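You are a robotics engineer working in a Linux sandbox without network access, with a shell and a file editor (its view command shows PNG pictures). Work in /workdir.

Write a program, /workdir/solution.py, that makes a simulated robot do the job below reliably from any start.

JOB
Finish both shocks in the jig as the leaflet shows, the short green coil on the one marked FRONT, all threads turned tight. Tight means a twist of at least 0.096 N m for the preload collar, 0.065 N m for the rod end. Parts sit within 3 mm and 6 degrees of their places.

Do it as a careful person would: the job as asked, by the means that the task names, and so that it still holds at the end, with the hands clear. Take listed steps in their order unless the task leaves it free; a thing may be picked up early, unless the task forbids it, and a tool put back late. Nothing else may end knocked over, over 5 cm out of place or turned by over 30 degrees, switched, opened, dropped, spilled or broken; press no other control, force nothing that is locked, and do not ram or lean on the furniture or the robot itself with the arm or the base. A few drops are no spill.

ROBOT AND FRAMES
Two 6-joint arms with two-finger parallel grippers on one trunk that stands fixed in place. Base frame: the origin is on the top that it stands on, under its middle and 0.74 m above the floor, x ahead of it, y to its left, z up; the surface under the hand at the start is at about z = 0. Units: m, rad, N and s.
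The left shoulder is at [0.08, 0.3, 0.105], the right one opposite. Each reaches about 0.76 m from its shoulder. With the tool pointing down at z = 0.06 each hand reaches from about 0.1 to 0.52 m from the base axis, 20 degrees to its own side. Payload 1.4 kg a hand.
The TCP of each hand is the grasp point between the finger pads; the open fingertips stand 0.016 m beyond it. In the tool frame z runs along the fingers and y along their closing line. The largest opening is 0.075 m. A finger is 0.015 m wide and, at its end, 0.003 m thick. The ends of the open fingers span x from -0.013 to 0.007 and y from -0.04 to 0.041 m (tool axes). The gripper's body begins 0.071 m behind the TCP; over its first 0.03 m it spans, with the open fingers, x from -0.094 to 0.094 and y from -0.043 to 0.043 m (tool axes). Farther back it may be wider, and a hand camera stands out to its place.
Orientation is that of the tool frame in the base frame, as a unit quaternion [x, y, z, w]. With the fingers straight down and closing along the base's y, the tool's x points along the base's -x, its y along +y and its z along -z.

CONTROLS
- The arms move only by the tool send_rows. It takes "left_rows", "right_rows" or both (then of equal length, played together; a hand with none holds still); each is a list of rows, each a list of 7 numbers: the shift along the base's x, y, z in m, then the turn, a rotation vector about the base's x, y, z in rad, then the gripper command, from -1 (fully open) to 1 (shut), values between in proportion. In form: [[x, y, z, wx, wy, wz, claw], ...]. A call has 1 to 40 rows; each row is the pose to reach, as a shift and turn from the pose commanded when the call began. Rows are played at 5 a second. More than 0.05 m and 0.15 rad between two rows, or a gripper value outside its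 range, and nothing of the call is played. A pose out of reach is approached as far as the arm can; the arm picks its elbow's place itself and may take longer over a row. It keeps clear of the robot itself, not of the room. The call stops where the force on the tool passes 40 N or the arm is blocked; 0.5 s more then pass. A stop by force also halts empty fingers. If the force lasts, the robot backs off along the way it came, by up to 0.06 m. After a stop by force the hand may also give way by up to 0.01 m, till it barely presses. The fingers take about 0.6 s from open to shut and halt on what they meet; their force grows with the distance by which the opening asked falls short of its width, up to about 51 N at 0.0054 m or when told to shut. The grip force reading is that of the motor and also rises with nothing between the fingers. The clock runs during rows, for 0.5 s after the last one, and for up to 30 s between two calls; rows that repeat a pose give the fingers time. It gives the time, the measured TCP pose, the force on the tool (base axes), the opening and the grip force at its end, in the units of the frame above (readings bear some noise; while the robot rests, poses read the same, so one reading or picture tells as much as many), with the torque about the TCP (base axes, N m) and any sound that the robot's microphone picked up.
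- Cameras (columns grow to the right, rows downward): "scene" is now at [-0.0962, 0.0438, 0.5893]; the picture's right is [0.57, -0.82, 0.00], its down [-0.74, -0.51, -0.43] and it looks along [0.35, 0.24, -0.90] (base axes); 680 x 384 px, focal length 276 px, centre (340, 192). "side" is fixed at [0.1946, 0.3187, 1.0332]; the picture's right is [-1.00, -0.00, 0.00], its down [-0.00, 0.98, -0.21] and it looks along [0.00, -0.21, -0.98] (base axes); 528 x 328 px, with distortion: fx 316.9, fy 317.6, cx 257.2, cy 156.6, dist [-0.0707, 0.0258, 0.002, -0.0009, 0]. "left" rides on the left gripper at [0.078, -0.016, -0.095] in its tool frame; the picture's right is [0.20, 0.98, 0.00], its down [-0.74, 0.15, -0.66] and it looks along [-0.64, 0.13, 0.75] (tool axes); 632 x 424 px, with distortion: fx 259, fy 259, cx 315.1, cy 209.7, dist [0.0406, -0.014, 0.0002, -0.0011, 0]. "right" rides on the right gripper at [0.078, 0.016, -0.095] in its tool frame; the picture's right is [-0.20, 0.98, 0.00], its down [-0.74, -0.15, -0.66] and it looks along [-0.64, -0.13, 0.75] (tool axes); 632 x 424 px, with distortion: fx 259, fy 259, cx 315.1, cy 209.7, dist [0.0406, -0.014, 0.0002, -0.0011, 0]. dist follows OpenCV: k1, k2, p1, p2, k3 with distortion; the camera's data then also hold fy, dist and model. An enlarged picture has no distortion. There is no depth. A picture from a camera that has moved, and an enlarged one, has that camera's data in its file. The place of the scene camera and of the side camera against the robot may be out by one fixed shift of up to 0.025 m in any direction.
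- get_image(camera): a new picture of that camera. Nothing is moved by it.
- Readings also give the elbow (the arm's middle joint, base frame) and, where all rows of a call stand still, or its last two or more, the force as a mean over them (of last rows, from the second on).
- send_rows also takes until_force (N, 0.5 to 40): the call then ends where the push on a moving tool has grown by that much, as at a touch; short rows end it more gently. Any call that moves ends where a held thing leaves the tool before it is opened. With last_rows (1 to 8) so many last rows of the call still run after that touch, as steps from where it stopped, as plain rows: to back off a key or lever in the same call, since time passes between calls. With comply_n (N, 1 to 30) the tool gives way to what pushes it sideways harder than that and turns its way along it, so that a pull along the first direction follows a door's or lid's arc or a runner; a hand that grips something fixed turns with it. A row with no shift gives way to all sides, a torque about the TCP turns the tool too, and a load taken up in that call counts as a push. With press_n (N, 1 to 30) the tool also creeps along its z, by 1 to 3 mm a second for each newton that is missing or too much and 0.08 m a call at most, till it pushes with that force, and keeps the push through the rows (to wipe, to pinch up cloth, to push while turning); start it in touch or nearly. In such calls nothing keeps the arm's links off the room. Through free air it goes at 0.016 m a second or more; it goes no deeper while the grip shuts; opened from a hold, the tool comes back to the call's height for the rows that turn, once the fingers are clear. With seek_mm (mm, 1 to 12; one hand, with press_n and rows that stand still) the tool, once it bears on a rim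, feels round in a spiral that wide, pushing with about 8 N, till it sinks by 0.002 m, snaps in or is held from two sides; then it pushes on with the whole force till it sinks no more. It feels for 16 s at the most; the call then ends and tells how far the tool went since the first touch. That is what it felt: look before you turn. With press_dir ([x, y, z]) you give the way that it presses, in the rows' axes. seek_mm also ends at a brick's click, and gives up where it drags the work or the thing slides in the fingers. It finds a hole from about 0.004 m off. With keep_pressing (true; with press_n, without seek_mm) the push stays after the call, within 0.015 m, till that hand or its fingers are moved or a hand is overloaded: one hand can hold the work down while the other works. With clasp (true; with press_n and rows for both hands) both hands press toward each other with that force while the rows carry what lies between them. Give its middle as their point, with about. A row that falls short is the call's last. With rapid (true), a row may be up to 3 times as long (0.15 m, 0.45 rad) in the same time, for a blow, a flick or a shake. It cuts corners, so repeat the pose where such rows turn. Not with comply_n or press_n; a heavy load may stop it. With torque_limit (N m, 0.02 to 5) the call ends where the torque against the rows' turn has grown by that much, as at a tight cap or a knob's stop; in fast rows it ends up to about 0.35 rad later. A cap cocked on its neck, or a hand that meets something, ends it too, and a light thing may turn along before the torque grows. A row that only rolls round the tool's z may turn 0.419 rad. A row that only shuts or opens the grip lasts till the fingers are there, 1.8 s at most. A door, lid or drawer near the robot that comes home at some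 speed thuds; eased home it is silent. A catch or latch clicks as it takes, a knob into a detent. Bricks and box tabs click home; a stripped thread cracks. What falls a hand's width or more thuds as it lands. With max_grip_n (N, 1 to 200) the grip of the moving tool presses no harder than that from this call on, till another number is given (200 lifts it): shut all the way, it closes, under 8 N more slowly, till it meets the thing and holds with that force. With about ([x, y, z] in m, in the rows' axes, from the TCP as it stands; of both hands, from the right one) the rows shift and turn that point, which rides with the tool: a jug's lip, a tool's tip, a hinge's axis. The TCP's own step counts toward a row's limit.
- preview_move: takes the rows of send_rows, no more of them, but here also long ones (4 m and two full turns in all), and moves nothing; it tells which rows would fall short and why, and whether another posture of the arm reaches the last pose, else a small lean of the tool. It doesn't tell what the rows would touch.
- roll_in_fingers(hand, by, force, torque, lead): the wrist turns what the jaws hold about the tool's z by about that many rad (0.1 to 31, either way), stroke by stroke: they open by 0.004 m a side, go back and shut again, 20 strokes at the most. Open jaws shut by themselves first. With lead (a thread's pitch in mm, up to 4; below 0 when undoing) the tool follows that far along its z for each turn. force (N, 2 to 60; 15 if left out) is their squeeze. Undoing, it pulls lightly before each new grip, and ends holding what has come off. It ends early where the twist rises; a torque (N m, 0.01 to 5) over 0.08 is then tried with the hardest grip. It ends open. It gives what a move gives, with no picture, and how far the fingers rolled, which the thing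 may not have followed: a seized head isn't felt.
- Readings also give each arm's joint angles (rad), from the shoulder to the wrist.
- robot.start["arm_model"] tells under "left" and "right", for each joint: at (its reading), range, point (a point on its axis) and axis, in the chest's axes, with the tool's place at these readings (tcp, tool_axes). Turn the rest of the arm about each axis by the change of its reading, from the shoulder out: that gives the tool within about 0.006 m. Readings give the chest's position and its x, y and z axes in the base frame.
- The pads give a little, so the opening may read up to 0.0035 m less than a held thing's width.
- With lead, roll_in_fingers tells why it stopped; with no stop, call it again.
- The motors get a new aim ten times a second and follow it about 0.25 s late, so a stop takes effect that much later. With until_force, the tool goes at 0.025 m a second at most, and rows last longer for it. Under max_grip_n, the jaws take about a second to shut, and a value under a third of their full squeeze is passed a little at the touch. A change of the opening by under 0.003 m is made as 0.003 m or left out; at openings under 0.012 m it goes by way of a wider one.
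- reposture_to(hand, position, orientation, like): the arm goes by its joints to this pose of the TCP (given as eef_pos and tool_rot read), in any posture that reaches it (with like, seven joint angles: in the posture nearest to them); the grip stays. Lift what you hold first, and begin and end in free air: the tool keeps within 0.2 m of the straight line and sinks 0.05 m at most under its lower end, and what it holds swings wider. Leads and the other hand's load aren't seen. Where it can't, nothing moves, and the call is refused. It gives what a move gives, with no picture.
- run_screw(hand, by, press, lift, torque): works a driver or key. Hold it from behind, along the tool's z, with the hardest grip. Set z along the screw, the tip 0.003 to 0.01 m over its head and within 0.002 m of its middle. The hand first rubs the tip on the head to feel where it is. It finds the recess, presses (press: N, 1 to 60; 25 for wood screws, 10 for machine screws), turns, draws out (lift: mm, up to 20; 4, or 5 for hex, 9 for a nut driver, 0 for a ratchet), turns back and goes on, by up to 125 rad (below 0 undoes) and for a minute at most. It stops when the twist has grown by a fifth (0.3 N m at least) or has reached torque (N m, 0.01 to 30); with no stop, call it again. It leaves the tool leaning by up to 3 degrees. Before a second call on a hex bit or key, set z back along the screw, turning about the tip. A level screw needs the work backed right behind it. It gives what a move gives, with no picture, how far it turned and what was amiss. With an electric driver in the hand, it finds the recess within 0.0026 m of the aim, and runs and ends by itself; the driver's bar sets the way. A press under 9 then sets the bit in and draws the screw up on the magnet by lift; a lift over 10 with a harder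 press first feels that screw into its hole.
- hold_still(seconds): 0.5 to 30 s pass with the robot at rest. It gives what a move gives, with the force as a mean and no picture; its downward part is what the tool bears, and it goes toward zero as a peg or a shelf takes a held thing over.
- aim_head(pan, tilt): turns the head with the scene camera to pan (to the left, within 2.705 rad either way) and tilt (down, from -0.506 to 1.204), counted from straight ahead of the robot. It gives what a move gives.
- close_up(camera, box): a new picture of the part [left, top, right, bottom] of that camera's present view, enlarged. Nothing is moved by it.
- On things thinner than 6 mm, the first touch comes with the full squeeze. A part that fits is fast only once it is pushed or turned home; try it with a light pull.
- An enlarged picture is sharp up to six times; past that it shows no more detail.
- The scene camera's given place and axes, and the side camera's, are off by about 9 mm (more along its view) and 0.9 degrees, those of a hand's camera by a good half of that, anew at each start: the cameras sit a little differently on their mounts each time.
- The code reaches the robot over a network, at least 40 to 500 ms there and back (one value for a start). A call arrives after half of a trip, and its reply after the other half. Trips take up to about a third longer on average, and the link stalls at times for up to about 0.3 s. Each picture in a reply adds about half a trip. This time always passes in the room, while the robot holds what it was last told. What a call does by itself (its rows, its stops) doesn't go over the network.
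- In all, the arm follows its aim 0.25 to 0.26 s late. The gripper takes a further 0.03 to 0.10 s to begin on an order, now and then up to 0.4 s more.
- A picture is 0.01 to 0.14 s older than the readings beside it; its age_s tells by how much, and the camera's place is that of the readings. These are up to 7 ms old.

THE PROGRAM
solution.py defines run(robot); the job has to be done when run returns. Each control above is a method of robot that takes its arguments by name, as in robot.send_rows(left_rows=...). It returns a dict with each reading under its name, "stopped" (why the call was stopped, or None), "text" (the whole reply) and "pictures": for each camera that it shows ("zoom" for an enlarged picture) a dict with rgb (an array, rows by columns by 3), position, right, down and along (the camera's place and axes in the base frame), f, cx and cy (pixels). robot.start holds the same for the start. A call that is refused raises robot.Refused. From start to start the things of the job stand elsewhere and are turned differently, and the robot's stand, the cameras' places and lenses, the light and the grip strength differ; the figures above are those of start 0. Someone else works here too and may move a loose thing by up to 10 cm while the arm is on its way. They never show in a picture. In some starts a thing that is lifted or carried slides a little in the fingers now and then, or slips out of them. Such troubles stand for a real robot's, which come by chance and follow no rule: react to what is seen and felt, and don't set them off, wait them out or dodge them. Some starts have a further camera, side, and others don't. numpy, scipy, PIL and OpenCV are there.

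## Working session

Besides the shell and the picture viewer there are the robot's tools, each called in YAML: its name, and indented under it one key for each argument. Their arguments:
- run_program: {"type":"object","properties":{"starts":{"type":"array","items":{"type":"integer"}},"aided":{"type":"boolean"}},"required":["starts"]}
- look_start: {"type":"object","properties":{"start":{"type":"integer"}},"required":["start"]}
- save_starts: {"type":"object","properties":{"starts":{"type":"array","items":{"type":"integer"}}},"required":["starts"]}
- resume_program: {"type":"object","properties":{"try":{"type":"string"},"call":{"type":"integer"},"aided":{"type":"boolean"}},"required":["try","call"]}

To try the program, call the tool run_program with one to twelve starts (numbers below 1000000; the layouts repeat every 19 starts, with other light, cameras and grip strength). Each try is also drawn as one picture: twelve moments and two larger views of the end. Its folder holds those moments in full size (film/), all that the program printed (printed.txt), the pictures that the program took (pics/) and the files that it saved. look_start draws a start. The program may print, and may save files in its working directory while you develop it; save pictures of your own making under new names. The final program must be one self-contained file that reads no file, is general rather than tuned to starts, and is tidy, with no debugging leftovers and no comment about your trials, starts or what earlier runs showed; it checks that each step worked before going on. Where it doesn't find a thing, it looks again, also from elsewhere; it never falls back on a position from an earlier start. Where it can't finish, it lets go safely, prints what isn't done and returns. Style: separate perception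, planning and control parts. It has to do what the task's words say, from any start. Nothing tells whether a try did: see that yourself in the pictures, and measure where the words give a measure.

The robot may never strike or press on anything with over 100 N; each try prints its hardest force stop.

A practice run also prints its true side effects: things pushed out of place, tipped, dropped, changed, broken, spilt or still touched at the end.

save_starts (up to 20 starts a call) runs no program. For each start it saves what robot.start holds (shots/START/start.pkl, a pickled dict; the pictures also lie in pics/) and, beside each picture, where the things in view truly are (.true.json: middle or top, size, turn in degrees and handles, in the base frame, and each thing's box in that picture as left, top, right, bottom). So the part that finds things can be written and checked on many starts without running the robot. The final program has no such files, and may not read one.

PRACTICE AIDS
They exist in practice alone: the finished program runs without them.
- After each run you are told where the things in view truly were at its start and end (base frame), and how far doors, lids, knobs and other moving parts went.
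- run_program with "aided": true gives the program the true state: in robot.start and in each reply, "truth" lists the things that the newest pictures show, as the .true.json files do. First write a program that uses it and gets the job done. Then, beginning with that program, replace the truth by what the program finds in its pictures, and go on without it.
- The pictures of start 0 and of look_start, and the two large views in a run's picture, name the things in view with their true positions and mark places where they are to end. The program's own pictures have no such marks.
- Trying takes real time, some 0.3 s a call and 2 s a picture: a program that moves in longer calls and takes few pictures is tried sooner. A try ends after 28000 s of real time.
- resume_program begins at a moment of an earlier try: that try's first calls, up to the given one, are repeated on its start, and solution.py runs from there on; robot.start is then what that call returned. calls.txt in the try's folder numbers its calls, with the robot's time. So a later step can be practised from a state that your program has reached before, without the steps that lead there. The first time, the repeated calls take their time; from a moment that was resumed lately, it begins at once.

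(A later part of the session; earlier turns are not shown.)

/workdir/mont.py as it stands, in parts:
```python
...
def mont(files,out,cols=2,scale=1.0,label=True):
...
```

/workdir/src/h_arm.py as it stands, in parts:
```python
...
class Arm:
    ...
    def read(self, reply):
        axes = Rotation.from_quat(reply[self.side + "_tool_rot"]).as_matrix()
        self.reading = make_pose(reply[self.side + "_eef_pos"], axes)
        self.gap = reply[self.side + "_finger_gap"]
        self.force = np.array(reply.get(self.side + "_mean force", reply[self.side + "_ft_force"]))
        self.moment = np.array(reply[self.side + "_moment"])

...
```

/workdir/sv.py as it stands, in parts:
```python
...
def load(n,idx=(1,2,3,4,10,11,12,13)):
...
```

```bash
cd /workdir && cat src/g_task.py
```

```text
# =============================================================================
# Planning: what is known of the scene, and the choice of grips and places
# =============================================================================

HOVER = 35 * MM
FINGER_ROOM = 9 * MM
HEADINGS = np.arange(-180, 180, 10) * DEG
PARKED = np.array([0.15, -0.5, 1.65, 1.4, 0, 0])


class Part:
    """A loose part; while it is held, its pose is given in the tool's frame."""

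    def __init__(self, kind, pose):
        self.kind, self.pose = kind, pose

    @property
    def centre(self):
        return transform(self.pose, self.kind.height / 2 * Z)


class Scene:
    """Where everything is believed to be."""

    def __init__(self, calibration):
        self.calibration = calibration
        self.parts, self.furniture = [], []
        self.mounted = {shock: [] for shock in SHOCKS}

    @property
    def jig(self):
        return self.calibration.jig

    def on_axis(self, shock, height):
        return self.jig @ shock.frame @ make_pose(height * Z)

    def mounted_shape(self, *kinds):
        """The mounted parts of these kinds, in the jig's frame."""
        return [solid for shock in SHOCKS for kind in self.mounted[shock] if kind in kinds
                for solid in placed(kind.shape, shock.frame @ make_pose(shock.seats[kind] * Z))]

    def obstacles(self):
        found = [upright(make_pose((-0.02, 0, 0)), 0.07, 0, 0.7), *self.furniture]
        found += [upright(part.pose, part.kind.radius, 0, part.kind.height, part) for part in self.parts]
        if self.jig is not None:
            found += [upright(self.jig, (0.024, 0.072), 0, 0.024), upright(self.jig, (0.012, 0.09), 0, 0.006)]
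            for shock in SHOCKS:
                frame = self.on_axis(shock, 0)
                found += [upright(frame @ make_pose(0.032 * X), (0.009, 0.009), 0, 0.022),
                          upright(frame, 0.01, 0, shock.body_top + 0.008, shock),
                          upright(frame, 0.002, 0, shock.tip, shock)]
                found += [upright(frame, kind.radius, 0, shock.seats[kind] + kind.height, shock)
                          for kind in self.mounted[shock]]
        return found


def grip_poses(frames, pitch, reach):
    """Tool poses that grip at the origin of each frame, across its z axis, with the tips reach below it."""
    axes = frames[:, :3, :3] @ hand_axes(0, pitch)
    sine, cosine = -unit(axes[:, 2, ::2]).T
    x = (1 + 5 * sine) * MM
    z = FINGERTIP - (reach - np.maximum((7 * MM - x) * sine, (-5 * MM - x) * sine)) / np.maximum(cosine, 0.6)
    poses = frames.copy()
    poses[:, :3, :3] = axes
    poses[:, :3, 3] -= axes[:, :, 0] * x[:, None] + axes[:, :, 2] * z[:, None]
    return poses


def grip_places(part):
    """Where the part can be gripped, as (its pose, frame, spins, pitches, width, merit); angles in degrees.

    Only a grip with the merit 0 is good enough to mount the part with.
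    """
    kind, pose = part.kind, part.pose
    around, from_above = np.arange(0, 360, 10), np.arange(-30, 51, 10)
    if kind is ROD_END:
        across, flat = np.r_[-140:-45:8, 52:145:8], np.pi / 2 * X * -np.sign(pose[2, 1])
        return [(pose, make_pose(EYE_HEIGHT * Z), (-90, 90), across, 14 * MM, 0),
                (pose, make_pose(6 * MM * Z), (-115, -90, -65, 65, 90, 115), across, 13 * MM, -0.3),
                (pose, make_pose(17 * MM * Z, flat), (-115, -65, 65, 115), from_above, 22 * MM, -0.6),
                (pose, make_pose(14 * MM * Z, flat), (0, 180), from_above, 28 * MM, -0.5)]
    if kind in COILS:
        return [(end, make_pose(height * Z), around, np.arange(-90, 91, 10), 26 * MM, 0)
                for end in (pose, pose @ make_pose(kind.height * Z, np.pi * X)) if end[2, 2] > -0.7
                for height in (kind.height / 2, kind.height - 17 * MM)]
    return [(pose, make_pose((5.5 if kind is COLLAR else 6.3) * MM * Z), around, from_above, 2 * kind.radius, 0)]


def grips(part):
    """Ways to take the part from above, as (tool poses, the part's pose, width, merit)."""
    reach = (3.2 if part.kind is ROD_END else 10 if part.kind in COILS else 4) * MM
    for pose, frame, spins, pitches, width, merit in grip_places(part):
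        frames = pose @ frame @ spun(np.multiply(spins, DEG))
        for pitch in pitches:
            tools = grip_poses(frames, pitch * DEG, reach)
            tools = tools[(tools[:, 2, 2] < -0.55) & (np.abs(tools[:, 2, 1]) < 0.55)]
            if len(tools):
                yield tools, pose, width, merit


def lift_over(part, tools):
    """How far the tool has to rise from a grip for the fingertips to be well above the part."""
    top = part.centre[2] + abs(part.pose[2, 2]) * part.kind.height / 2 + norm(part.pose[:2, 2]) * part.kind.radius
    return max(HOVER, top + FINGERTIP + 10 * MM - np.min(tools[..., 2, 3]))


def square_hold(hold):
    """The held part's frame, spun about its own axis so that its y axis follows the closing line."""
    x = unit(np.cross(Y, hold[:3, 2]))
    return make_pose(hold[:3, 3], np.c_[x, np.cross(hold[:3, 2], x), hold[:3, 2]])


def release_height(kind, shock):
    return shock.tip - 75 * MM if kind is COLLAR else shock.seats[kind]


def resting_pose(kind, pose, share):
    """The part, turned by a share of the way from pose to how it would rest, on the table at the origin."""
    axis = pose[:3, 2]
    if abs(axis[2]) > 0.7:
        turn = swing(axis, np.sign(axis[2]) * Z)
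    elif kind is ROD_END:
        turn = swing(np.sign(pose[2, 1]) * pose[:3, 1], Z + 0.14 * unit(axis * (1, 1, 0)))
    else:
        turn = swing(axis, axis * (1, 1, 0))
    rest = make_pose(turn=rotation(share * turn) @ pose[:3, :3]) @ make_pose(-kind.height / 2 * Z)
    return moved(rest, -lowest_point(kind, rest) * Z)


class Pick:
    """A planned grip on a part, and whether the part can be mounted without setting it down again."""

    def __init__(self, score, arm, part, pose, tool, width, direct):
        self.score, self.arm, self.part, self.pose = score, arm, part, pose
        self.tool, self.width, self.direct = tool, width, direct
        self.lift = lift_over(part, tool)


class Strokes:
    """A plan for turning a part: the grip, the heading to come in by and the headings of a stroke."""

    def __init__(self, arm, height, pitch, entry, headings):
        self.arm, self.height, self.pitch, self.entry, self.headings = arm, height, pitch, entry, headings
        self.sweep = headings[0] - headings[-1]


class Planner:
    """Chooses arms, grips and places by the room that they leave."""

    def __init__(self, scene, arms):
        self.scene, self.arms = scene, arms

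    @staticmethod
    def parked(arm):
        return PARKED * (np.sign(arm.kinematics.base[1]), 1, 1, 1, 1, 1)

    def other(self, arm):
        return self.arms[1 - self.arms.index(arm)]

    def space(self, arm, gap, held=None, ignore=None, other_parked=True):
        other = self.other(arm)
        tool, joints, _ = other.kinematics.links(self.parked(other) if other_parked else other.joints)
        obstacles = [each for each in self.scene.obstacles() if ignore is None or each.owner is not ignore]
        obstacles += [beam(joints[i + 1], joints[i + 2], radius) for i, radius in enumerate(LINK_RADII)]
        obstacles += [upright(tool, (0.11, 0.05), -0.19, FINGERTIP), *pedestal(other.kinematics)]
        balls = hand_balls(gap) if held is None else np.vstack([part_balls(held.kind, held.pose), hand_balls(gap)])
        return Space(arm.kinematics, obstacles, balls)

    @staticmethod
    def rate(arm, space, paths):
        """Scores from 0 to 3 for tool poses stacked by path and station; negative where a path is barred."""
        joints = arm.kinematics.joints(paths)
        margin = arm.margin(joints).min(1)
        scores = np.full(len(paths), -9.0)
        usable = margin > 0.04
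        if usable.any():
            room = space.clearance(joints[usable].reshape(-1, 6)).reshape(usable.sum(), -1).min(1)
            scores[usable] = np.where(room < 0, room, 1.7 * ramp(room, 0, 6 * MM) + 0.3 * ramp(room, 0, 20 * MM)
                                      + np.sqrt(ramp(margin[usable], 0.04, 0.6)))
        return scores

    def vantage(self, arm, target, merit, ignore=None):
        """Joint angles from which the arm's camera sees the target; merit rates the vectors from there to it."""
        q = np.random.default_rng(0).uniform((-1.7, -0.9, 0.5, -0.5, -0.8, -0.9), (1.7, 1, 2.5, 1.7, 0.8, 0.9), (30000, 6))
        cameras = arm.kinematics.pose(q) @ arm.model.mount
        sights = cameras[:, :3, 3] - target
        right, down, ahead = -np.einsum("ni,nij->jn", sights, cameras[:, :3, :3])
        framed = (np.abs(right) < 0.8 * ahead) & (np.abs(down + 0.38 * ahead) < 0.17 * ahead) & (ahead > 0.12)
        scores = np.where(framed & (arm.margin(q) > 0.1), merit(sights) - 0.05 * np.abs(q - arm.joints).sum(1), -99)
        best = np.argsort(-scores)[:400]
        q, sights, scores = q[best], sights[best], scores[best]
        other, along = self.other(arm), np.geomspace(0.1, 1, 12)[:, None, None] * sights
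        balls, radii = self.space(other, other.gap).body(other.joints[None])
        room = [each.distance(target + along) for each in self.scene.obstacles() if ignore is None or each.owner is not ignore]
        room.append((np.linalg.norm((target + along)[..., None, :] - balls, axis=-1) - radii).min(-1))
        open_view = (np.min(room, axis=0) / np.minimum(0.3 * np.linalg.norm(along, axis=-1), 0.02)).min(0)
        clearance = self.space(arm, MAX_GAP, other_parked=False).clearance(q)
        scores += 3 * ramp(open_view, 0, 1) + np.where(clearance > 0.025, ramp(clearance, 0.025, 0.05), -99)
        if scores.max() < -50:
            raise Setback("no place to look from")
        return q[scores.argmax()]

    def mounting(self, arm, kind, hold, shock):
        """The best score and heading for lowering a part that is held like this onto the shock."""
        heights = np.linspace(shock.tip + 14 * MM, release_height(kind, shock), 3)
        stations = np.array([self.scene.on_axis(shock, height) for height in heights])
        paths = stations @ spun(HEADINGS)[:, None] @ inverse(square_hold(hold))
        scores = self.rate(arm, self.space(arm, 2 * kind.radius + 12 * MM), paths)
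        scores = np.where(scores < 0, scores, scores * (0.9 + 0.1 * np.cos(HEADINGS)))
        return scores.max(), HEADINGS[scores.argmax()]

    def pick(self, part, shock, mountings=None, only_direct=False):
        """The best way to take the part with the shock in mind; None if there is none."""
        mountings = {} if mountings is None else mountings
        picks = []
        for (tools, pose, width, merit), arm in itertools.product(grips(part), self.arms):
            hold = inverse(tools[0]) @ pose
            key = arm, merit, *np.round(hold[::2, 2], 2), round(hold[:3, 3] @ hold[:3, 2] / (6 * MM))
            if key not in mountings:
                fit_to_mount = merit == 0 and part.kind in shock.seats
                mountings[key] = self.mounting(arm, part.kind, hold, shock)[0] if fit_to_mount else 0
            direct = mountings[key] > 2
            if direct or not only_direct:
                paths = np.stack([make_pose(lift * Z) @ tools for lift in (0, lift_over(part, tools))], axis=1)
                scores = self.rate(arm, self.space(arm, width + FINGER_ROOM, ignore=part), paths)
                awkward = np.abs(tools[:, 2, 1]) + 0.9 * (np.arcsin(tools[:, 2, 0]) + 0.25) ** 2
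                scores = np.where(scores < 0, -9, scores + merit + 0.5 * direct * mountings[key] - awkward)
                picks.append(Pick(scores.max(), arm, part, pose, tools[scores.argmax()], width, direct))
        return max((pick for pick in picks if pick.score > -9), key=lambda pick: pick.score, default=None)

    def free_spots(self, room, from_jig):
        """Places on the table between the arms with at least that much room, the roomiest first."""
        grid = np.array(list(itertools.product(np.arange(0.09, 0.37, 0.015), np.arange(-0.39, 0.4, 0.015), [0.005])))
        obstacles = self.scene.obstacles() + [upright(make_pose(arm.kinematics.base), 0.11, -1, 1) for arm in self.arms]
        free = np.minimum(np.min([each.distance(grid) for each in obstacles], axis=0), room + 0.04)
        worth = np.where(free > room, 1 + free - 0.05 * np.linalg.norm(grid - 0.2 * X, axis=1), 0)
        worth[np.linalg.norm(grid - self.scene.jig[:3, 3], axis=1) < from_jig] = 0
        while worth.max() > 0:
            spot = grid[worth.argmax()]
            worth[np.linalg.norm(grid - spot, axis=1) < 0.05] = 0
            yield spot * (1, 1, 0)

    def relay(self, arm, taken, shock):
        """Where to set down the part that was taken with this tool pose, to take it again for the shock."""
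        kind, mountings, best, best_score = arm.held.kind, {}, None, -1
        space = self.space(arm, arm.gap + 12 * MM)
        for share in (1, 0.5, 0):
            resting = resting_pose(kind, taken @ arm.held.pose, share)
            standing = abs(resting[2, 2]) > 0.7
            room = max(kind.radius, 0 if standing else kind.height / 2) + 18 * MM
            for spot in itertools.islice(self.free_spots(room, 0.2 if standing and kind in COILS else 0), 12):
                tools = make_pose(spot) @ spun(HEADINGS[::2]) @ resting @ inverse(arm.held.pose)
                scores = self.rate(arm, space, np.stack([make_pose(up * Z) @ tools for up in (3 * MM, HOVER)], axis=1))
                for i in np.argsort(-scores)[:min((scores > 1.5).sum(), 1 if standing else len(tools))]:
                    pick = self.pick(Part(kind, tools[i] @ arm.held.pose), shock, mountings, only_direct=True)
                    score = scores[i] / 3 + (pick.score if pick else 0)
                    if score > best_score:
                        best, best_score = tools[i], score
                if best_score > 5:
                    break
            if best is not None:
                return best
        raise Setback(f"no room to set the {kind.name} down")

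    def turning_poses(self, shock, height, pitch, headings):
        return grip_poses(self.scene.on_axis(shock, height) @ spun(headings), pitch, 4 * MM)

    def way_in(self, shock, height, pitch, headings):
        """Tool poses, by heading and station, from above the shaft down to a grip at that height."""
        if height > shock.tip:
            stations = [(height + 22 * MM, max(pitch, 25 * DEG)), (height, pitch)]
        else:
            stations = [(shock.tip + 15 * MM, 30 * DEG), (shock.tip - 30 * MM, 10 * DEG),
                        (shock.tip - 70 * MM, pitch), (height, pitch)]
        return np.stack([self.turning_poses(shock, *station, headings) for station in stations], axis=1)

    def strokes(self, kind, shock):
        """The plan with the longest strokes for screwing the part down; None if there is no room."""
        height = shock.seats[kind] + (6.5 * MM if kind is COLLAR else EYE_HEIGHT - 2 * MM)
        headings, plans = HEADINGS[::-1], []
        for arm, pitch in itertools.product(self.arms, np.multiply((-12, -10) if kind is COLLAR else (10, 20, 30), DEG)):
            space = self.space(arm, 40 * MM)
            free = self.rate(arm, space, self.turning_poses(shock, height, pitch, headings)[:, None]) > 1.8
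            way_in = self.way_in(shock, height, pitch, headings)
            entry = self.rate(arm, space, way_in)
            for run in np.split(np.flatnonzero(free), np.flatnonzero(np.diff(np.flatnonzero(free)) > 1) + 1):
                if len(run) > 3 and entry[run].max() > 1:
                    plans.append(Strokes(arm, height, pitch, headings[run[entry[run].argmax()]], headings[run]))
        return max(plans, key=lambda plan: plan.sweep, default=None)

    def blocker(self, shock, is_possible):
        """A pick of a loose part without which is_possible() holds, or None."""
        parts = self.scene.parts
        for part in sorted(parts, key=lambda each: -each.kind.height):
            self.scene.parts = [each for each in parts if each is not part]
            helps = is_possible()
            self.scene.parts = parts
            pick = self.pick(part, shock) if helps else None
            if pick:
                return pick
        return None
```

```bash
cd /workdir && cat src/i_job.py; cat mk.sh devtail.py xtruth.py
```

```text
# =============================================================================
# Control: moving about and looking
# =============================================================================


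class Workplace:
    """Both arms in the scene: moves them round what is known, and keeps that up to date."""

    def __init__(self, robot):
        self.robot = robot
        self.arms = [Arm(robot, side) for side in ("left", "right")]
        self.calibration = Calibration([arm.model for arm in self.arms])
        self.scene = Scene(self.calibration)
        self.planner = Planner(self.scene, self.arms)

    def drive(self, arm, joints):
        if np.abs(joints - arm.joints).max() > 0.03:
            space = self.planner.space(arm, max(arm.gap, arm.opening), arm.held, other_parked=False)
            arm.travel(space.route(arm.joints, joints))

    def park(self, arm):
        self.drive(arm, self.planner.parked(arm))

    def go(self, arm, pose):
        joints = arm.solve(pose)
        self.park(self.planner.other(arm))
        self.drive(arm, joints)

    def take_bearing(self, arm, detail=None):
        """Look at the jig, and closely at a detail of it, to learn where the hand truly is.

        Gives the last view, moved so that it agrees with the jig, or None if the jig wasn't made out.
        """
        jig = self.scene.jig
        views = [arm.look(transform(jig, cube(0.075 * Z, np.array([0.025, 0.07, 0.075]))))]
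        views += [] if detail is None else [arm.look(cube(detail, 22 * MM))]
        shape, covers = JIG + self.scene.mounted_shape(COLLAR, CUP), placed(self.scene.mounted_shape(*COILS, ROD_END), jig)
        for each in self.arms:
            covers += placed(finger_shape(each.gap) + PALM if each is not arm else [], each.pose)
            covers += placed(each.held.kind.shape, each.pose @ each.held.pose) if each.held else []
        prior = belief(3 * MM, 0.015)
        fit = best_fit(fit_shape(views, shape, jig, prior, covers, reaches)
                       for reaches in ((10, 6, 3, 3), (28, 18, 10, 6, 3, 3)))
        self.last_fit = fit
        if fit.support < 0.4 or fit.count < 40:
            return None
        self.calibration.add_jig(arm.model, arm.motors, views[-1].pose, fit)
        return views[-1].moved(jig @ inverse(fit.pose))

    def post_watcher(self, arm, shock):
        """Have the other arm look at the shock's tip from the side; gives its view."""
        watcher, tip = self.planner.other(arm), self.scene.on_axis(shock, shock.tip)[:3, 3]
        own = unit((arm.model.camera(arm.motors)[:3, 3] - tip) * (1, 1, 0))

        def merit(sights):
            way = unit(sights)
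            return 2 * np.abs(np.cross(way, own)[:, 2]) - 2 * np.abs(way[:, 2] - 0.3) - 3 * np.linalg.norm(sights, axis=1)

        watcher.opening = MAX_GAP
        self.drive(watcher, self.planner.vantage(watcher, tip, merit, ignore=shock))
        return self.take_bearing(watcher, tip)

    def sight_over_tip(self, arm, shock, side_view):
        """The pose of the part that is held over the shock's tip, as both hands' cameras see it."""
        watcher, tip = self.planner.other(arm), self.scene.on_axis(shock, shock.tip)[:3, 3]
        views = [self.take_bearing(arm, tip) or arm.look(cube(tip, 22 * MM)), watcher.look(cube(tip, 22 * MM))]
        views[1].pose = (side_view or views[1]).pose
        views[1].hidden += views[0].hidden
        expected = views[0].pose @ inverse(arm.model.mount) @ arm.held.pose
        others = placed(JIG + self.scene.mounted_shape(CUP), self.scene.jig)
        fit = fit_shape(views, arm.held.kind.shape, expected, belief(2 * MM, 0.05), others, (20, 14, 8, 4, 3, 3))
        self.last_views = views, others
        return fit

    def inspect(self, arm, kind, pose, doubt):
        """Fit a part that should have about this pose; None if it is not there."""
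        view = arm.look(cube(Part(kind, pose).centre, 0.4 * max(kind.height, 2 * kind.radius) + 12 * MM))
        fit = fit_part(view, kind, [pose], belief(doubt, (0.1, 0.1, 1) if kind in COILS else 0.1, pose[:3, :3]),
                       placed(JIG, self.scene.jig))
        return fit.pose if fit.support > 0.55 and fit.count > 30 else None

    def check_hold(self, arm):
        """See how the part sits in the fingers now; gives how far it has shifted."""
        if arm.gap < 5 * MM:
            raise Setback("the fingers are empty")
        kind, before = arm.held.kind, arm.held.pose
        pose = self.inspect(arm, kind, arm.pose @ before, 2 * MM)
        if pose is None:
            raise Setback(f"the {kind.name} can't be made out in the fingers")
        arm.held.pose = inverse(arm.pose) @ pose
        return norm(arm.held.pose[:3, 3] - before[:3, 3])


# =============================================================================
# Control: the steps of the job
# =============================================================================

GRIP_FORCES = {COLLAR: 30, GREEN_COIL: 20, ORANGE_COIL: 20, CUP: 35, ROD_END: 45}


def follow_part(tool, before, after):
    """The tool pose that keeps its place on a part that has moved; the part's spin does not count."""
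    return moved(tool, after.centre - before.centre, swing(before.pose[:3, 2], after.pose[:3, 2]), before.centre)


class Job(Workplace):
    def take(self, pick):
        """Take a loose part as planned and lift it; gives the tool pose of the grip."""
        arm, part, kind = pick.arm, pick.part, pick.part.kind
        planned, tool = Part(kind, pick.pose), pick.tool
        part.pose, arm.opening = pick.pose, pick.width + FINGER_ROOM
        self.go(arm, moved(tool, pick.lift * Z))
        for lift in (pick.lift, pick.lift - 8 * MM, 12 * MM):
            arm.settle(moved(tool, lift * Z), 2 * MM, 2)
            seen = self.inspect(arm, kind, part.pose, 4 * MM)
            if seen is None:
                self.scene.parts.remove(part)
                raise Setback(f"the {kind.name} is not where it was")
            part.pose = seen
            tool = follow_part(pick.tool, planned, part)
        arm.settle(tool)
        arm.grip(0, GRIP_FORCES[kind])
        arm.held = Part(kind, inverse(arm.pose) @ part.pose)
        self.scene.parts.remove(part)
        arm.line(moved(tool, HOVER * Z), step=7 * MM)
        self.check_hold(arm)
        return tool

    def set_down(self, arm, tool):
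        """Put the held part on the table with about this tool pose."""
        kind = arm.held.kind
        self.go(arm, moved(tool, HOVER * Z))
        self.check_hold(arm)
        tool = moved(tool, (1 * MM - lowest_point(kind, tool @ arm.held.pose)) * Z)
        arm.settle(moved(tool, 6 * MM * Z), 2 * MM, 2)
        arm.line(tool, step=3 * MM)
        self.scene.parts.append(Part(kind, arm.pose @ arm.held.pose))
        arm.held = None
        arm.grip(arm.gap + 12 * MM)
        arm.line(moved(tool, lift_over(self.scene.parts[-1], tool) * Z))

    def mount(self, arm, shock):
        """Thread the held part onto the shock and let go of it there."""
        kind = arm.held.kind
        score, heading = self.planner.mounting(arm, kind, arm.held.pose, shock)
        if score < 0:
            raise Setback(f"the {kind.name} can't be mounted as it is held")

        def tool(height, aside=(0, 0)):
            return moved(self.scene.on_axis(shock, height), (*aside, 0), heading * Z) @ inverse(square_hold(arm.held.pose))

        def level():
            return (arm.pose @ arm.held.pose)[2, 3]

        def wriggle(top, bottom, radius, rows=12):
            radii = radius * np.minimum(np.linspace(0.3, 1.3, rows), np.linspace(4, 0, rows)).clip(0, 1)
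            arm.follow([tool(height, size * np.array([np.cos(1.2 * i), np.sin(1.2 * i)]))
                        for i, (height, size) in enumerate(zip(np.linspace(top, bottom, rows), radii))])

        mouth = shock.tip if kind in (CUP, ROD_END) else shock.body_top + 2 * MM
        release = release_height(kind, shock)
        self.go(arm, tool(shock.tip + 14 * MM))
        self.take_bearing(arm)
        self.check_hold(arm)
        arm.line(tool(shock.tip + 10 * MM))
        for ahead in np.array([0, 0, 1.3, -1.3, 2.6, -2.6]) * MM:
            aside = ahead * np.array([np.cos(heading), np.sin(heading)])
            arm.settle(tool(mouth + 5 * MM), 2 * MM, 2)
            self.take_bearing(arm)
            self.check_hold(arm)
            arm.settle(tool(mouth + 4 * MM, aside))
            arm.line(tool(mouth - 4.5 * MM, aside), step=2 * MM)
            for radius in (1 * MM, 2.2 * MM):
                if level() > mouth - 3 * MM:
                    wriggle(mouth - 4 * MM, mouth - 6 * MM, radius, 18)
            if level() < mouth - 2.5 * MM:
                break
            arm.line(tool(mouth + 5 * MM), step=3 * MM)
        else:
            raise Setback(f"the {kind.name} does not go on")
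        wriggle(level(), release, 0.7 * MM)
        arm.held = None
        arm.grip(arm.gap + 12 * MM)
        self.scene.mounted[shock].append(kind)
        arm.line(moved(arm.pose, (shock.tip + 14 * MM - release) * Z))

    def tighten(self, kind, shock, plan):
        """Screw the part down stroke by stroke until it takes more than the twist that is asked."""
        arm, planner = plan.arm, self.planner

        def poses(first, last):
            headings = np.linspace(first, last, 2 + int(abs(last - first) / 0.135))
            return planner.turning_poses(shock, plan.height, plan.pitch, headings)

        def way_in():
            return planner.way_in(shock, plan.height, plan.pitch, [plan.entry])[0]

        first, last = plan.headings[[0, -1]]
        arm.opening = opening = 2 * kind.radius + 10 * MM
        self.go(arm, way_in()[0])
        self.take_bearing(arm)
        arm.settle(way_in()[0], 2 * MM, 2)
        arm.line(*way_in()[1:])
        arm.follow(poses(plan.entry, first))
        tight = False
        for stroke in range(int(14 * np.pi / plan.sweep) + 1):
            if stroke % 5 == 0:
                self.take_bearing(arm)
                arm.settle(poses(first, last)[0], 1.2 * MM, 2)
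            arm.grip(0, 30)
            try:
                arm.follow(poses(first, last)[1:])
                tight, at = arm.moment[2] > 0.2, last
            except Setback:
                at = min(plan.headings, key=lambda heading: norm(difference(poses(heading, heading)[0], arm.pose)[3:]))
            arm.grip(opening)
            arm.follow(poses(at, plan.entry if tight else first))
            if tight:
                break
        else:
            arm.follow(poses(first, plan.entry))
        arm.line(*way_in()[::-1])
        if not tight:
            raise Setback(f"the {kind.name} does not come tight")

    def fit(self, kind, shock):
        """Bring a part of this kind onto the shock, by way of the table where the first grip won't do."""
        while kind not in self.scene.mounted[shock]:
            picks = [self.planner.pick(part, shock) for part in self.scene.parts if part.kind is kind]
            pick = max(filter(None, picks), key=lambda each: each.score)
            taken = self.take(pick)
            if pick.direct:
                self.mount(pick.arm, shock)
            else:
                self.set_down(pick.arm, self.planner.relay(pick.arm, taken, shock))
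#!/bin/bash
cd /workdir; cat src/*.py devtail.py "$@" > solution.py; python3 -c "import ast;ast.parse(open('solution.py').read())"

# ---- development scaffolding ----
import pickle, time, os, traceback
np.set_printoptions(precision=2, suppress=True, linewidth=170)
SC = np.array([1000] * 3 + [180 / np.pi] * 3)
LOG = open('log.txt', 'w')
def log(*a): print(*a, file=LOG, flush=True)
class Spy:
    n = 0
    last = None
    truth = None
    def __init__(s, rb): _register(); s.rb = rb; s.start = rb.start; s.Refused = rb.Refused
    def __getattr__(s, name):
        if name.startswith('__'): raise AttributeError(name)
        def f(**k):
            r = getattr(s.rb, name)(**k); Spy.n += 1
            if 'time_s' in r: Spy.last = r
            if 'zoom' in r.get('pictures', {}): cv2.imwrite(f'views/{Spy.n:03d}.png', r['pictures']['zoom']['rgb'][..., ::-1], [cv2.IMWRITE_PNG_COMPRESSION, 1])
            if r.get('truth'): Spy.truth = r['truth']
            odd = [l for l in r['text'].split('\n') if not l.startswith(('time_s', 'left_', 'right_', 'chest', 'head', 'taken')) and 'joints allow' not in l and 'of its own' not in l]
            if odd or r['stopped']: log('  !!', Spy.n, name, r['stopped'], odd)
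            return r
        return f
    def __reduce__(s): return (int, ())
def true_things(name, near):
    T = [t for t in Spy.truth or [] if t['name'] == name]
    if T:
        t = min(T, key=lambda t: norm(np.array(t['centre']) - near)); return t['centre'], t['yaw'], t['tilt'], {k: v for k, v in t.items() if k not in ('name', 'centre', 'yaw', 'tilt', 'box', 'size')}
_look = Arm.look
os.makedirs('views', exist_ok=True)
def look_logged(self, points=None):
    v = _look(self, points); v.n = Spy.n
    pickle.dump(dict(side=self.side, pose=v.pose, tool=self.pose, gap=self.gap, grey=self.camera.grey, f=v.focal, cx=v.centre[0] + .5, cy=v.centre[1] + .5, motors=self.motors), open(f'views/{Spy.n:03d}.pkl', 'wb'))
    return v
Arm.look = look_logged

import sys, types
def _register():
    m = types.ModuleType(__name__); m.__dict__.update(globals()); sys.modules[__name__] = m
Kind.__reduce__ = Shock.__reduce__ = lambda s: [n for n, v in globals().items() if v is s and n.isupper()][0]
KINDS = {k.name: k for k in (COLLAR, CUP, ROD_END, GREEN_COIL, ORANGE_COIL)}
def true_jig(T):
    l = min((t for t in T if t['name'] == 'leaflet'), key=lambda t: t['centre'][1])['centre']
    return make_pose([0.305 if l[0] > 0.5 else 0.255, l[1] + 0.51, 0])
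def fill_scene(sc, T):
    A = ORIGIN if sc.jig is None else sc.jig @ inverse(true_jig(T)); sc.parts = []; sc.furniture = []
    for t in T:
        P = A @ make_pose(t['centre'], (0, 0, t['yaw'] * DEG)); h = np.array(t['size']) / 2
        if t['name'] == 'leaflet': sc.furniture.append(Obstacle(P @ make_pose((0, 0.0, -0.015), (-0.47, 0, 0)), (0.21, 0.036, 0.149)))
        elif t['name'] in KINDS:
            k = KINDS[t['name']]
            if t['tilt'] > 60: P = P @ make_pose(turn=(t['tilt'] * DEG, 0, 0))
            sc.parts.append(Part(k, P @ make_pose((0, 0, -k.height / 2))))
        elif t['name'] == 'peg board': sc.furniture.append(upright(P, h[:2], -0.01, -0.002))
        else: sc.furniture.append(Obstacle(P, h))
```

```bash
cd /workdir && cat xjob.py x7.py sv.py t12.py; cat dv.py mont.py
```

```text
def fmt(x):
    if isinstance(x, np.ndarray) and x.shape == (4, 4): return '<%s z%s>' % ((x[:3, 3] * 1000).round(1), x[:3, 2].round(3))
    if isinstance(x, Fit): return 'Fit(%.2f,%d,%s)' % (x.support, x.count, fmt(x.pose))
    if isinstance(x, Pick): H = inverse(x.tool) @ x.pose; return 'Pick(%s %s %.2f th%d w%d %s)' % (x.arm.side, fmt(x.part), x.score, np.arctan2(-H[0, 2], -H[2, 2]) / DEG, x.width * 1000, x.direct)
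    if isinstance(x, Part): return x.kind.name + fmt(x.pose)
    if isinstance(x, Strokes): return 'Strokes(%s p%d %s)' % (x.arm.side, x.pitch / DEG, x.headings[[0, -1]] / DEG)
    if isinstance(x, float): return '%.4f' % x
    if isinstance(x, (list, tuple)): return '[' + ', '.join(map(fmt, x[:9])) + ']'
    return getattr(x, 'name', getattr(x, 'side', str(x)[:40]))
DEPTH = [0]
def traced(owner, name, before=False, args=True, after=None):
    f = getattr(owner, name) if owner else globals()[name]
    def g(*a, **k):
        A = ' '.join(map(fmt, a[1:])) if args else ''
        if before: log(' ' * DEPTH[0] + '%d > %s %s' % (Spy.n, name, A), 't=%.0f' % (Spy.last or {}).get('time_s', 0))
        DEPTH[0] += 1
        try: r = f(*a, **k)
        except Setback as e: log(' ' * DEPTH[0] + '%d SETBACK in %s: %s' % (Spy.n, name, e)); raise
        finally: DEPTH[0] -= 1
        if not before: log(' ' * DEPTH[0] + '%d %s %s -> %s' % (Spy.n, name, A, after(*a) if after else fmt(r)))
        return r
    if owner: setattr(owner, name, g)
    else: globals()[name] = g
def armstate(a, *_): return 'lag %s j%s F%s M%s gap %.1f' % ((difference(a.reading, a.command)[:3] * 1000).round(1), ((a.kinematics.joints(a.command) - a.motors) * 1000).round().astype(int), a.force.round(1), a.moment, a.gap * 1000) + (' part ' + fmt(a.pose @ a.held.pose) if a.held else '')
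for n in ('take', 'set_down', 'mount', 'tighten'): traced(Job, n, True)
traced(Workplace, 'take_bearing', args=False, after=lambda s, a, *_: a.side + fmt(s.last_fit)); traced(None, 'fit_part', args=False)
traced(Workplace, 'check_hold', after=lambda s, a: fmt(a.held) + str(true_things(a.held.kind.name, a.pose[:3, 3]) or '')[:40])
traced(Arm, 'follow', args=False, after=armstate); traced(Arm, 'settle', args=False, after=lambda a, g, *_: str((difference(a.pose, g) * SC).round(1)))
def save(job, name): log('SAVE', name, Spy.n); pickle.dump((job, Spy.n), open(name + '.pkl', 'wb'))
def restore(robot, path):
    s, Spy.n = pickle.load(open('/workdir/runs/' + path + '.pkl', 'rb')); s.robot = robot
    for a in s.arms: a.robot = a.camera.robot = robot
    return s
def aided_survey(s):
    T = s.robot.start['truth']; J0 = true_jig(T); cal = s.calibration; fill_scene(s.scene, T); s.scene.furniture.append(upright(J0, (0.02, 0.06), 0, 0.14))
    for a in s.arms: s.park(a)
    for a in s.arms:
        sg = 1 if a.side == 'left' else -1; V = []
        az = np.arctan2(*(J0[:3, 3] - a.kinematics.base)[1::-1])
        for k, (hd, pitch, back, z, gap) in enumerate(((az, 0.6, 0.05, 0.21, 75), (az + sg * 0.9, 0.35, 0.05, 0.18, 45), (az, 0.5, 0.12, 0.15, 60))):
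            for ex in np.arange(0, 0.8, 0.05):
                P = make_pose(J0[:3, 3] + (-back * np.cos(hd), -back * np.sin(hd), z), rotation(ex * np.array([np.sin(az), -np.cos(az), 0])) @ hand_axes(hd, pitch))
                if a.margin(a.kinematics.joints(P)) > 0.08: break
            a.opening = gap * MM; s.go(a, P); v = a.look(transform(a.pose, [(x, y, z) for x, z in ((7, 25), (0, -35)) for y in (-50, 50)] * np.array(MM)))
            v.pose = a.model.nominal_mount; v.hidden = PALM; v.gap = a.gap; V.append(v)
            cal.add_fingers(a.model, fit_shape(V, lambda v: finger_shape(v.gap), ORIGIN, belief(0.005, 0.007), reaches=(40, 25, 12, 6, 3, 3)))
            J = J0 if cal.jig is None else cal.jig
            v = a.look(transform(J, cube(0.08 * Z, np.array([0.05, 0.1, 0.09]))))
            ys, xs = np.mgrid[0:v.size[1]:4, 0:v.size[0]:4]; m = cast(placed(JIG, J), v.eye, v.rays(np.c_[xs.ravel(), ys.ravel()]))[1].reshape(xs.shape); sc = 0
            for k, w in ((BLUE, 3), (BRASS, 1)):
                t = (m == k).astype('f'); t -= cv2.GaussianBlur(t, (0, 0), 5)
                sc = sc + w * cv2.matchTemplate(np.pad(likeness(k, v.rgb[::4, ::4]).astype('f'), 30), t, cv2.TM_CCORR)
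            c = J[:3, 3] + 0.05 * Z; P = moved(J, turn=swing(c - v.eye, v.rays(v.project(c) + (np.array(cv2.minMaxLoc(sc)[3]) - 30) * 4)), about=v.eye)
            f = fit_shape([v], JIG, P, belief(0.02, 0.1), reaches=(25, 20, 14, 8, 4, 3, 3)); log('cal', fmt(f))
            if f.support > 0.6: cal.add_jig(a.model, a.motors, v.pose, f); fill_scene(s.scene, T)
        a.opening = MAX_GAP

def overlay(view, shapes, name):
    img = np.clip(view.rgb[..., ::-1] * 140, 0, 255).astype(np.uint8)
    for k, shape in enumerate(shapes):
        P, N, M = visible_edges(view, shape, [x for o in shapes if o is not shape for x in o] + view.hidden, 3 * norm(shape[0][1][:3, 3] - view.eye) / view.focal)
        for u in view.project(P): cv2.circle(img, (int(round(u[0])), int(round(u[1]))), 1, ((0, 255, 0), (255, 0, 255), (0, 255, 255))[k % 3], -1)
    cv2.imwrite(name, img)
_sot = Workplace.sight_over_tip
def sot(self, arm, shock, sv):
    fit = _sot(self, arm, shock, sv); views, others = self.last_views; del self.last_views
    for v in views: overlay(v, [placed(arm.held.kind.shape, fit.pose), others], 'views/o%03d.png' % v.n)
    log('  %d SIGHT %.2f %d rel %s' % (Spy.n, fit.support, fit.count, fmt(inverse(self.scene.on_axis(shock, shock.tip)) @ fit.pose)), str(true_things(arm.held.kind.name, arm.pose[:3, 3]) or '')[:40])
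    return fit
Workplace.sight_over_tip = sot
def run(robot):
    robot = Spy(robot); s = Job(robot); aided_survey(s); save(s, 'cal')
    for step in range(4):
        for shock in SHOCKS:
            kind = list(shock.seats)[step]; s.fit(kind, shock); save(s, 'fit%d%s' % (step, shock.name))
            if step == 0: s.tighten(kind, shock, s.planner.strokes(kind, shock)); save(s, 'tight%d%s' % (step, shock.name))
exec(open('/workdir/dv.py').read())
import types
exec(open('/workdir/xtruth.py').read())
RUNS=[21,23,25,28,29,34,35]
def load(n,idx=(1,2,3,4,10,11,12,13)):
    r=f'/workdir/runs/027_start{n}';d=pickle.load(open(r+'/survey.pkl','rb'));rb=types.SimpleNamespace(start=d['start'])
    arms={h:Arm(rb,h) for h in ('left','right')}
    for a,e in zip(arms.values(),d['errors']):a.model.errors=e
    V=[]
    for i in idx:
        v=loadview(r,d['rec'][i]);a=arms[v.d['side']];v.raw=v.pose;a.reading=a.kinematics.pose(v.d['motors']);a.gap=v.d['gap'];V.append(a.locate(v))
    sc=Scene(Calibration([a.model for a in arms.values()]));sc.calibration.jig=d['jig'];fill_scene(sc,d['T'])
    return V,sc,list(arms.values()),d
exec(open('sv.py').read())
for idx in ((1,2,3,4,10,11,12,13),(1,2,3,4,5,6,7,10,11,12,13,14,15,16)):
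  for n in RUNS:
    V,sc,arms,d=load(n,idx);t0=time.time();S=find_sheets(V);A=sc.jig@inverse(true_jig(d['T']));o=[]
    for P,h in S:
        t=min((t for t in d['T'] if t['name']=='leaflet'),key=lambda t:abs(t['centre'][1]-P[1,3]));L=inverse(A@make_pose(t['centre'],(0,0,t['yaw']*DEG)))@P
        c=transform(L,[(-h[0],-h[1],0),(h[0],-h[1],0),(0,h[1],0)])*1000;o.append('%s %s %s'%(c[0,:2].round(),c[1,:2].round(),c[2,1:].round()))
    print(n,' | '.join(o),'%.1fs'%(time.time()-t0))
print(t['size'])
import pickle,glob,sys,time
for f in sorted(glob.glob('/workdir/src/*.py')): exec(compile(open(f).read(),f,'exec'))
from mont import mont
np.set_printoptions(precision=2,suppress=True,linewidth=170)
SC=np.array([1000]*3+[180/np.pi]*3)
def campose(p): return make_pose(p['position'],Rotation.from_matrix(np.c_[p['right'],p['down'],p['along']]).as_matrix())
def draw(view,shape,others=(),k=1,img=None,col=(0,255,0),sp=3):
    if img is None: img=cv2.resize(np.clip(view.rgb[...,::-1]*140,0,255).astype(np.uint8),None,fx=k,fy=k,interpolation=cv2.INTER_CUBIC)
    if not len(shape): return img
    P,N,M=visible_edges(view,shape,[*others,*view.hidden],sp*norm(shape[0][1][:3,3]-view.eye)/view.focal)
    for u in (view.project(P)+0.5)*k-0.5: img[int(round(u[1])),int(round(u[0]))]=col
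    return img
from scipy.spatial import cKDTree
def refine_geo(fn,G,free,groups,poses,spread,reach=3,expected=None,others=lambda k:(),damp=1.0):
    "groups: list of lists of views sharing one pose. fn(G,view)->shape"
    n=len(free);H=np.eye(n)*damp;b=np.zeros(n);res=[];back=[]
    for k,(vs,P) in enumerate(zip(groups,poses)):
        A=np.zeros((6+n,6+n));r=np.zeros(6+n)
        for v in vs:
            sp=4*norm(P[:3,3]-v.eye)/v.focal
            pts,nr,mat=visible_edges(v,placed(fn(G,v),P),[*others(k),*v.hidden],sp)
            if len(pts)<5:continue
            u=v.project(pts);off,ql=find_edges(v,u,nr,mat,reach)
            Jg=np.zeros((len(u),n))
            for i,name in enumerate(free):
                G2=dict(G);G2[name]+=0.03;PP=[];TT=[]
                for so,po in placed(fn(G2,v),P):
                    a,t=so.contours((v.eye-po[:3,3])@po[:3,:3],sp);PP.append(transform(po,a));TT.append(t@po[:3,:3].T)
                PP=np.vstack(PP);d,j=cKDTree(PP).query(pts)
                Jg[:,i]=((v.project(PP[j])-u)*nr).sum(1)/0.03*(d<0.1*MM)
            Jf=np.c_[edge_jacobian(v,pts,nr,P[:3,3]),Jg];w=ql/(1+(off/max(0.8,reach/3))**2)**2
            A+=Jf.T*w@Jf;r+=Jf.T@(w*off);res.append(np.c_[off,ql,mat])
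        pr=np.diag(1/np.square(spread));A[:6,:6]+=pr
        if expected is not None:r[:6]+=pr@difference(expected[k],P)
        S=np.linalg.solve(A[:6,:6],np.c_[A[:6,6:],r[:6]]);back.append(S)
        H+=A[6:,6:]-A[6:,:6]@S[:,:-1];b+=r[6:]-A[6:,:6]@S[:,-1]
    d=np.linalg.solve(H,b);G=dict(G)
    for i,name in enumerate(free):G[name]=round(float(G[name]+d[i]),3)
    poses=[moved(P,*(S[:,-1]-S[:,:-1]@d).reshape(2,3)) for P,S in zip(poses,back)]
    res=np.vstack(res)
    print({int(m):(len(x),round(float(np.mean(x[:,1]>0.25)),2),round(float(np.median(x[x[:,1]>0.25,0])),2),round(float(np.median(abs(x[x[:,1]>0.25,0]))),2)) for m in np.unique(res[:,2]) for x in [res[res[:,2]==m]]})
    return G,poses
def loadview(run,n):
    d=pickle.load(open(f'{run}/views/{n:03d}.pkl','rb'));d['rgb']=cv2.imread(f'{run}/views/{n:03d}.png')[...,::-1]
    v=View(d,d['pose'],d['grey']);v.d=d;v.n=n
    if 'tool' in d:v.tool=d['tool'];v.hidden=placed(finger_shape(d['gap'])+PALM,d['tool'])
    return v
import sys,cv2,numpy as np
def mont(files,out,cols=2,scale=1.0,label=True):
    ims=[cv2.imread(f) if isinstance(f,str) else f for f in files]
    ims=[cv2.resize(i,None,fx=scale,fy=scale,interpolation=cv2.INTER_CUBIC if scale>1 else cv2.INTER_AREA) for i in ims]
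    h=max(i.shape[0] for i in ims);w=max(i.shape[1] for i in ims)
    rows=(len(ims)+cols-1)//cols
    M=np.zeros((rows*h,cols*w,3),np.uint8)
    for k,i in enumerate(ims):
        i=i.copy()
        if label and isinstance(files[k],str): cv2.putText(i,'/'.join(files[k].split('/')[-3:]).replace('/pics',''),(3,14),0,0.45,(0,255,255),1)
        M[k//cols*h:k//cols*h+i.shape[0],k%cols*w:k%cols*w+i.shape[1]]=i
    cv2.imwrite(out,M)
if __name__=='__main__':
    mont(sys.argv[4:],sys.argv[1],int(sys.argv[2]),float(sys.argv[3]))
```

```bash
cd /workdir && cat > t13.py <<'E'
exec(open('sv.py').read())
V,sc,arms,d=load(21,range(18))
ims=[np.clip(v.rgb[...,::-1]*140,0,255).astype(np.uint8) for v in V]
mont(ims,'v/a.png',5,0.6)
print(d['start'].keys()); print({k:(p['rgb'].shape,p['position'],p['along']) for k,p in d['start']['pictures'].items()})
for t in d['T']: print(t['name'],np.round(t['centre'],3),np.round(t['size'],3),t['yaw'],t['tilt'])
E
python3 t13.py
```

```text
dict_keys(['stopped', 'text', 'time_s', 'left_eef_pos', 'left_tool_rot', 'left_ft_force', 'left_moment', 'left_finger_gap', 'left_finger_force', 'left_joint angles', 'left_elbow', 'right_eef_pos', 'right_tool_rot', 'right_ft_force', 'right_moment', 'right_finger_gap', 'right_finger_force', 'right_joint angles', 'right_elbow', 'chest position', 'chest axes', 'truth', 'pictures', 'arm_model'])
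{'scene': ((384, 680, 3), array([-0.1 , -0.29,  0.87]), array([ 0.34,  0.42, -0.84])), 'right': ((424, 632, 3), array([ 0.31, -0.21,  0.22]), array([ 0.63, -0.13, -0.77])), 'left': ((424, 632, 3), array([0.31, 0.21, 0.24]), array([ 0.62,  0.14, -0.77])), 'side': ((328, 528, 3), array([0.25, 0.23, 1.36]), array([-0.05, -0.11, -0.99]))}
short green coil [ 0.25 -0.04  0.03] [0.03 0.03 0.07] 162.0 66
spring cup [0.25 0.16 0.01] [0.03 0.03 0.01] -144.0 24
long orange coil [0.26 0.39 0.04] [0.03 0.03 0.08] -141.0 0
spring cup [0.05 0.07 0.01] [0.03 0.03 0.01] 66.0 0
preload collar [ 0.33 -0.18  0.01] [0.03 0.03 0.01] 10.0 0
rod end [ 0.35 -0.17  0.01] [0.01 0.01 0.03] 3.0 98
preload collar [ 0.17 -0.01  0.01] [0.03 0.03 0.01] 87.0 0
rod end [ 0.33 -0.09  0.01] [0.01 0.01 0.03] 63.0 98
stripped gear [ 0.26 -0.28  0.02] [0.05 0.05 0.01] -90.0 0
leaflet [0.5  0.08 0.13] [0.42 0.19 0.27] -84.0 0
peg board [0.23 0.24 0.01] [0.1  0.12 0.02] -90.0 0
gear board [ 0.21 -0.28  0.01] [0.07 0.16 0.02] -90.0 0
peg board [ 0.22 -0.12  0.01] [0.1  0.12 0.02] -85.0 0
leaflet [ 0.48 -0.45  0.13] [0.42 0.19 0.27] -91.0 0
new gear [ 0.17 -0.28  0.02] [0.05 0.05 0.01] -90.0 0
mug [0.52 0.45 0.05] [0.12 0.08 0.1 ] 130.0 0
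```

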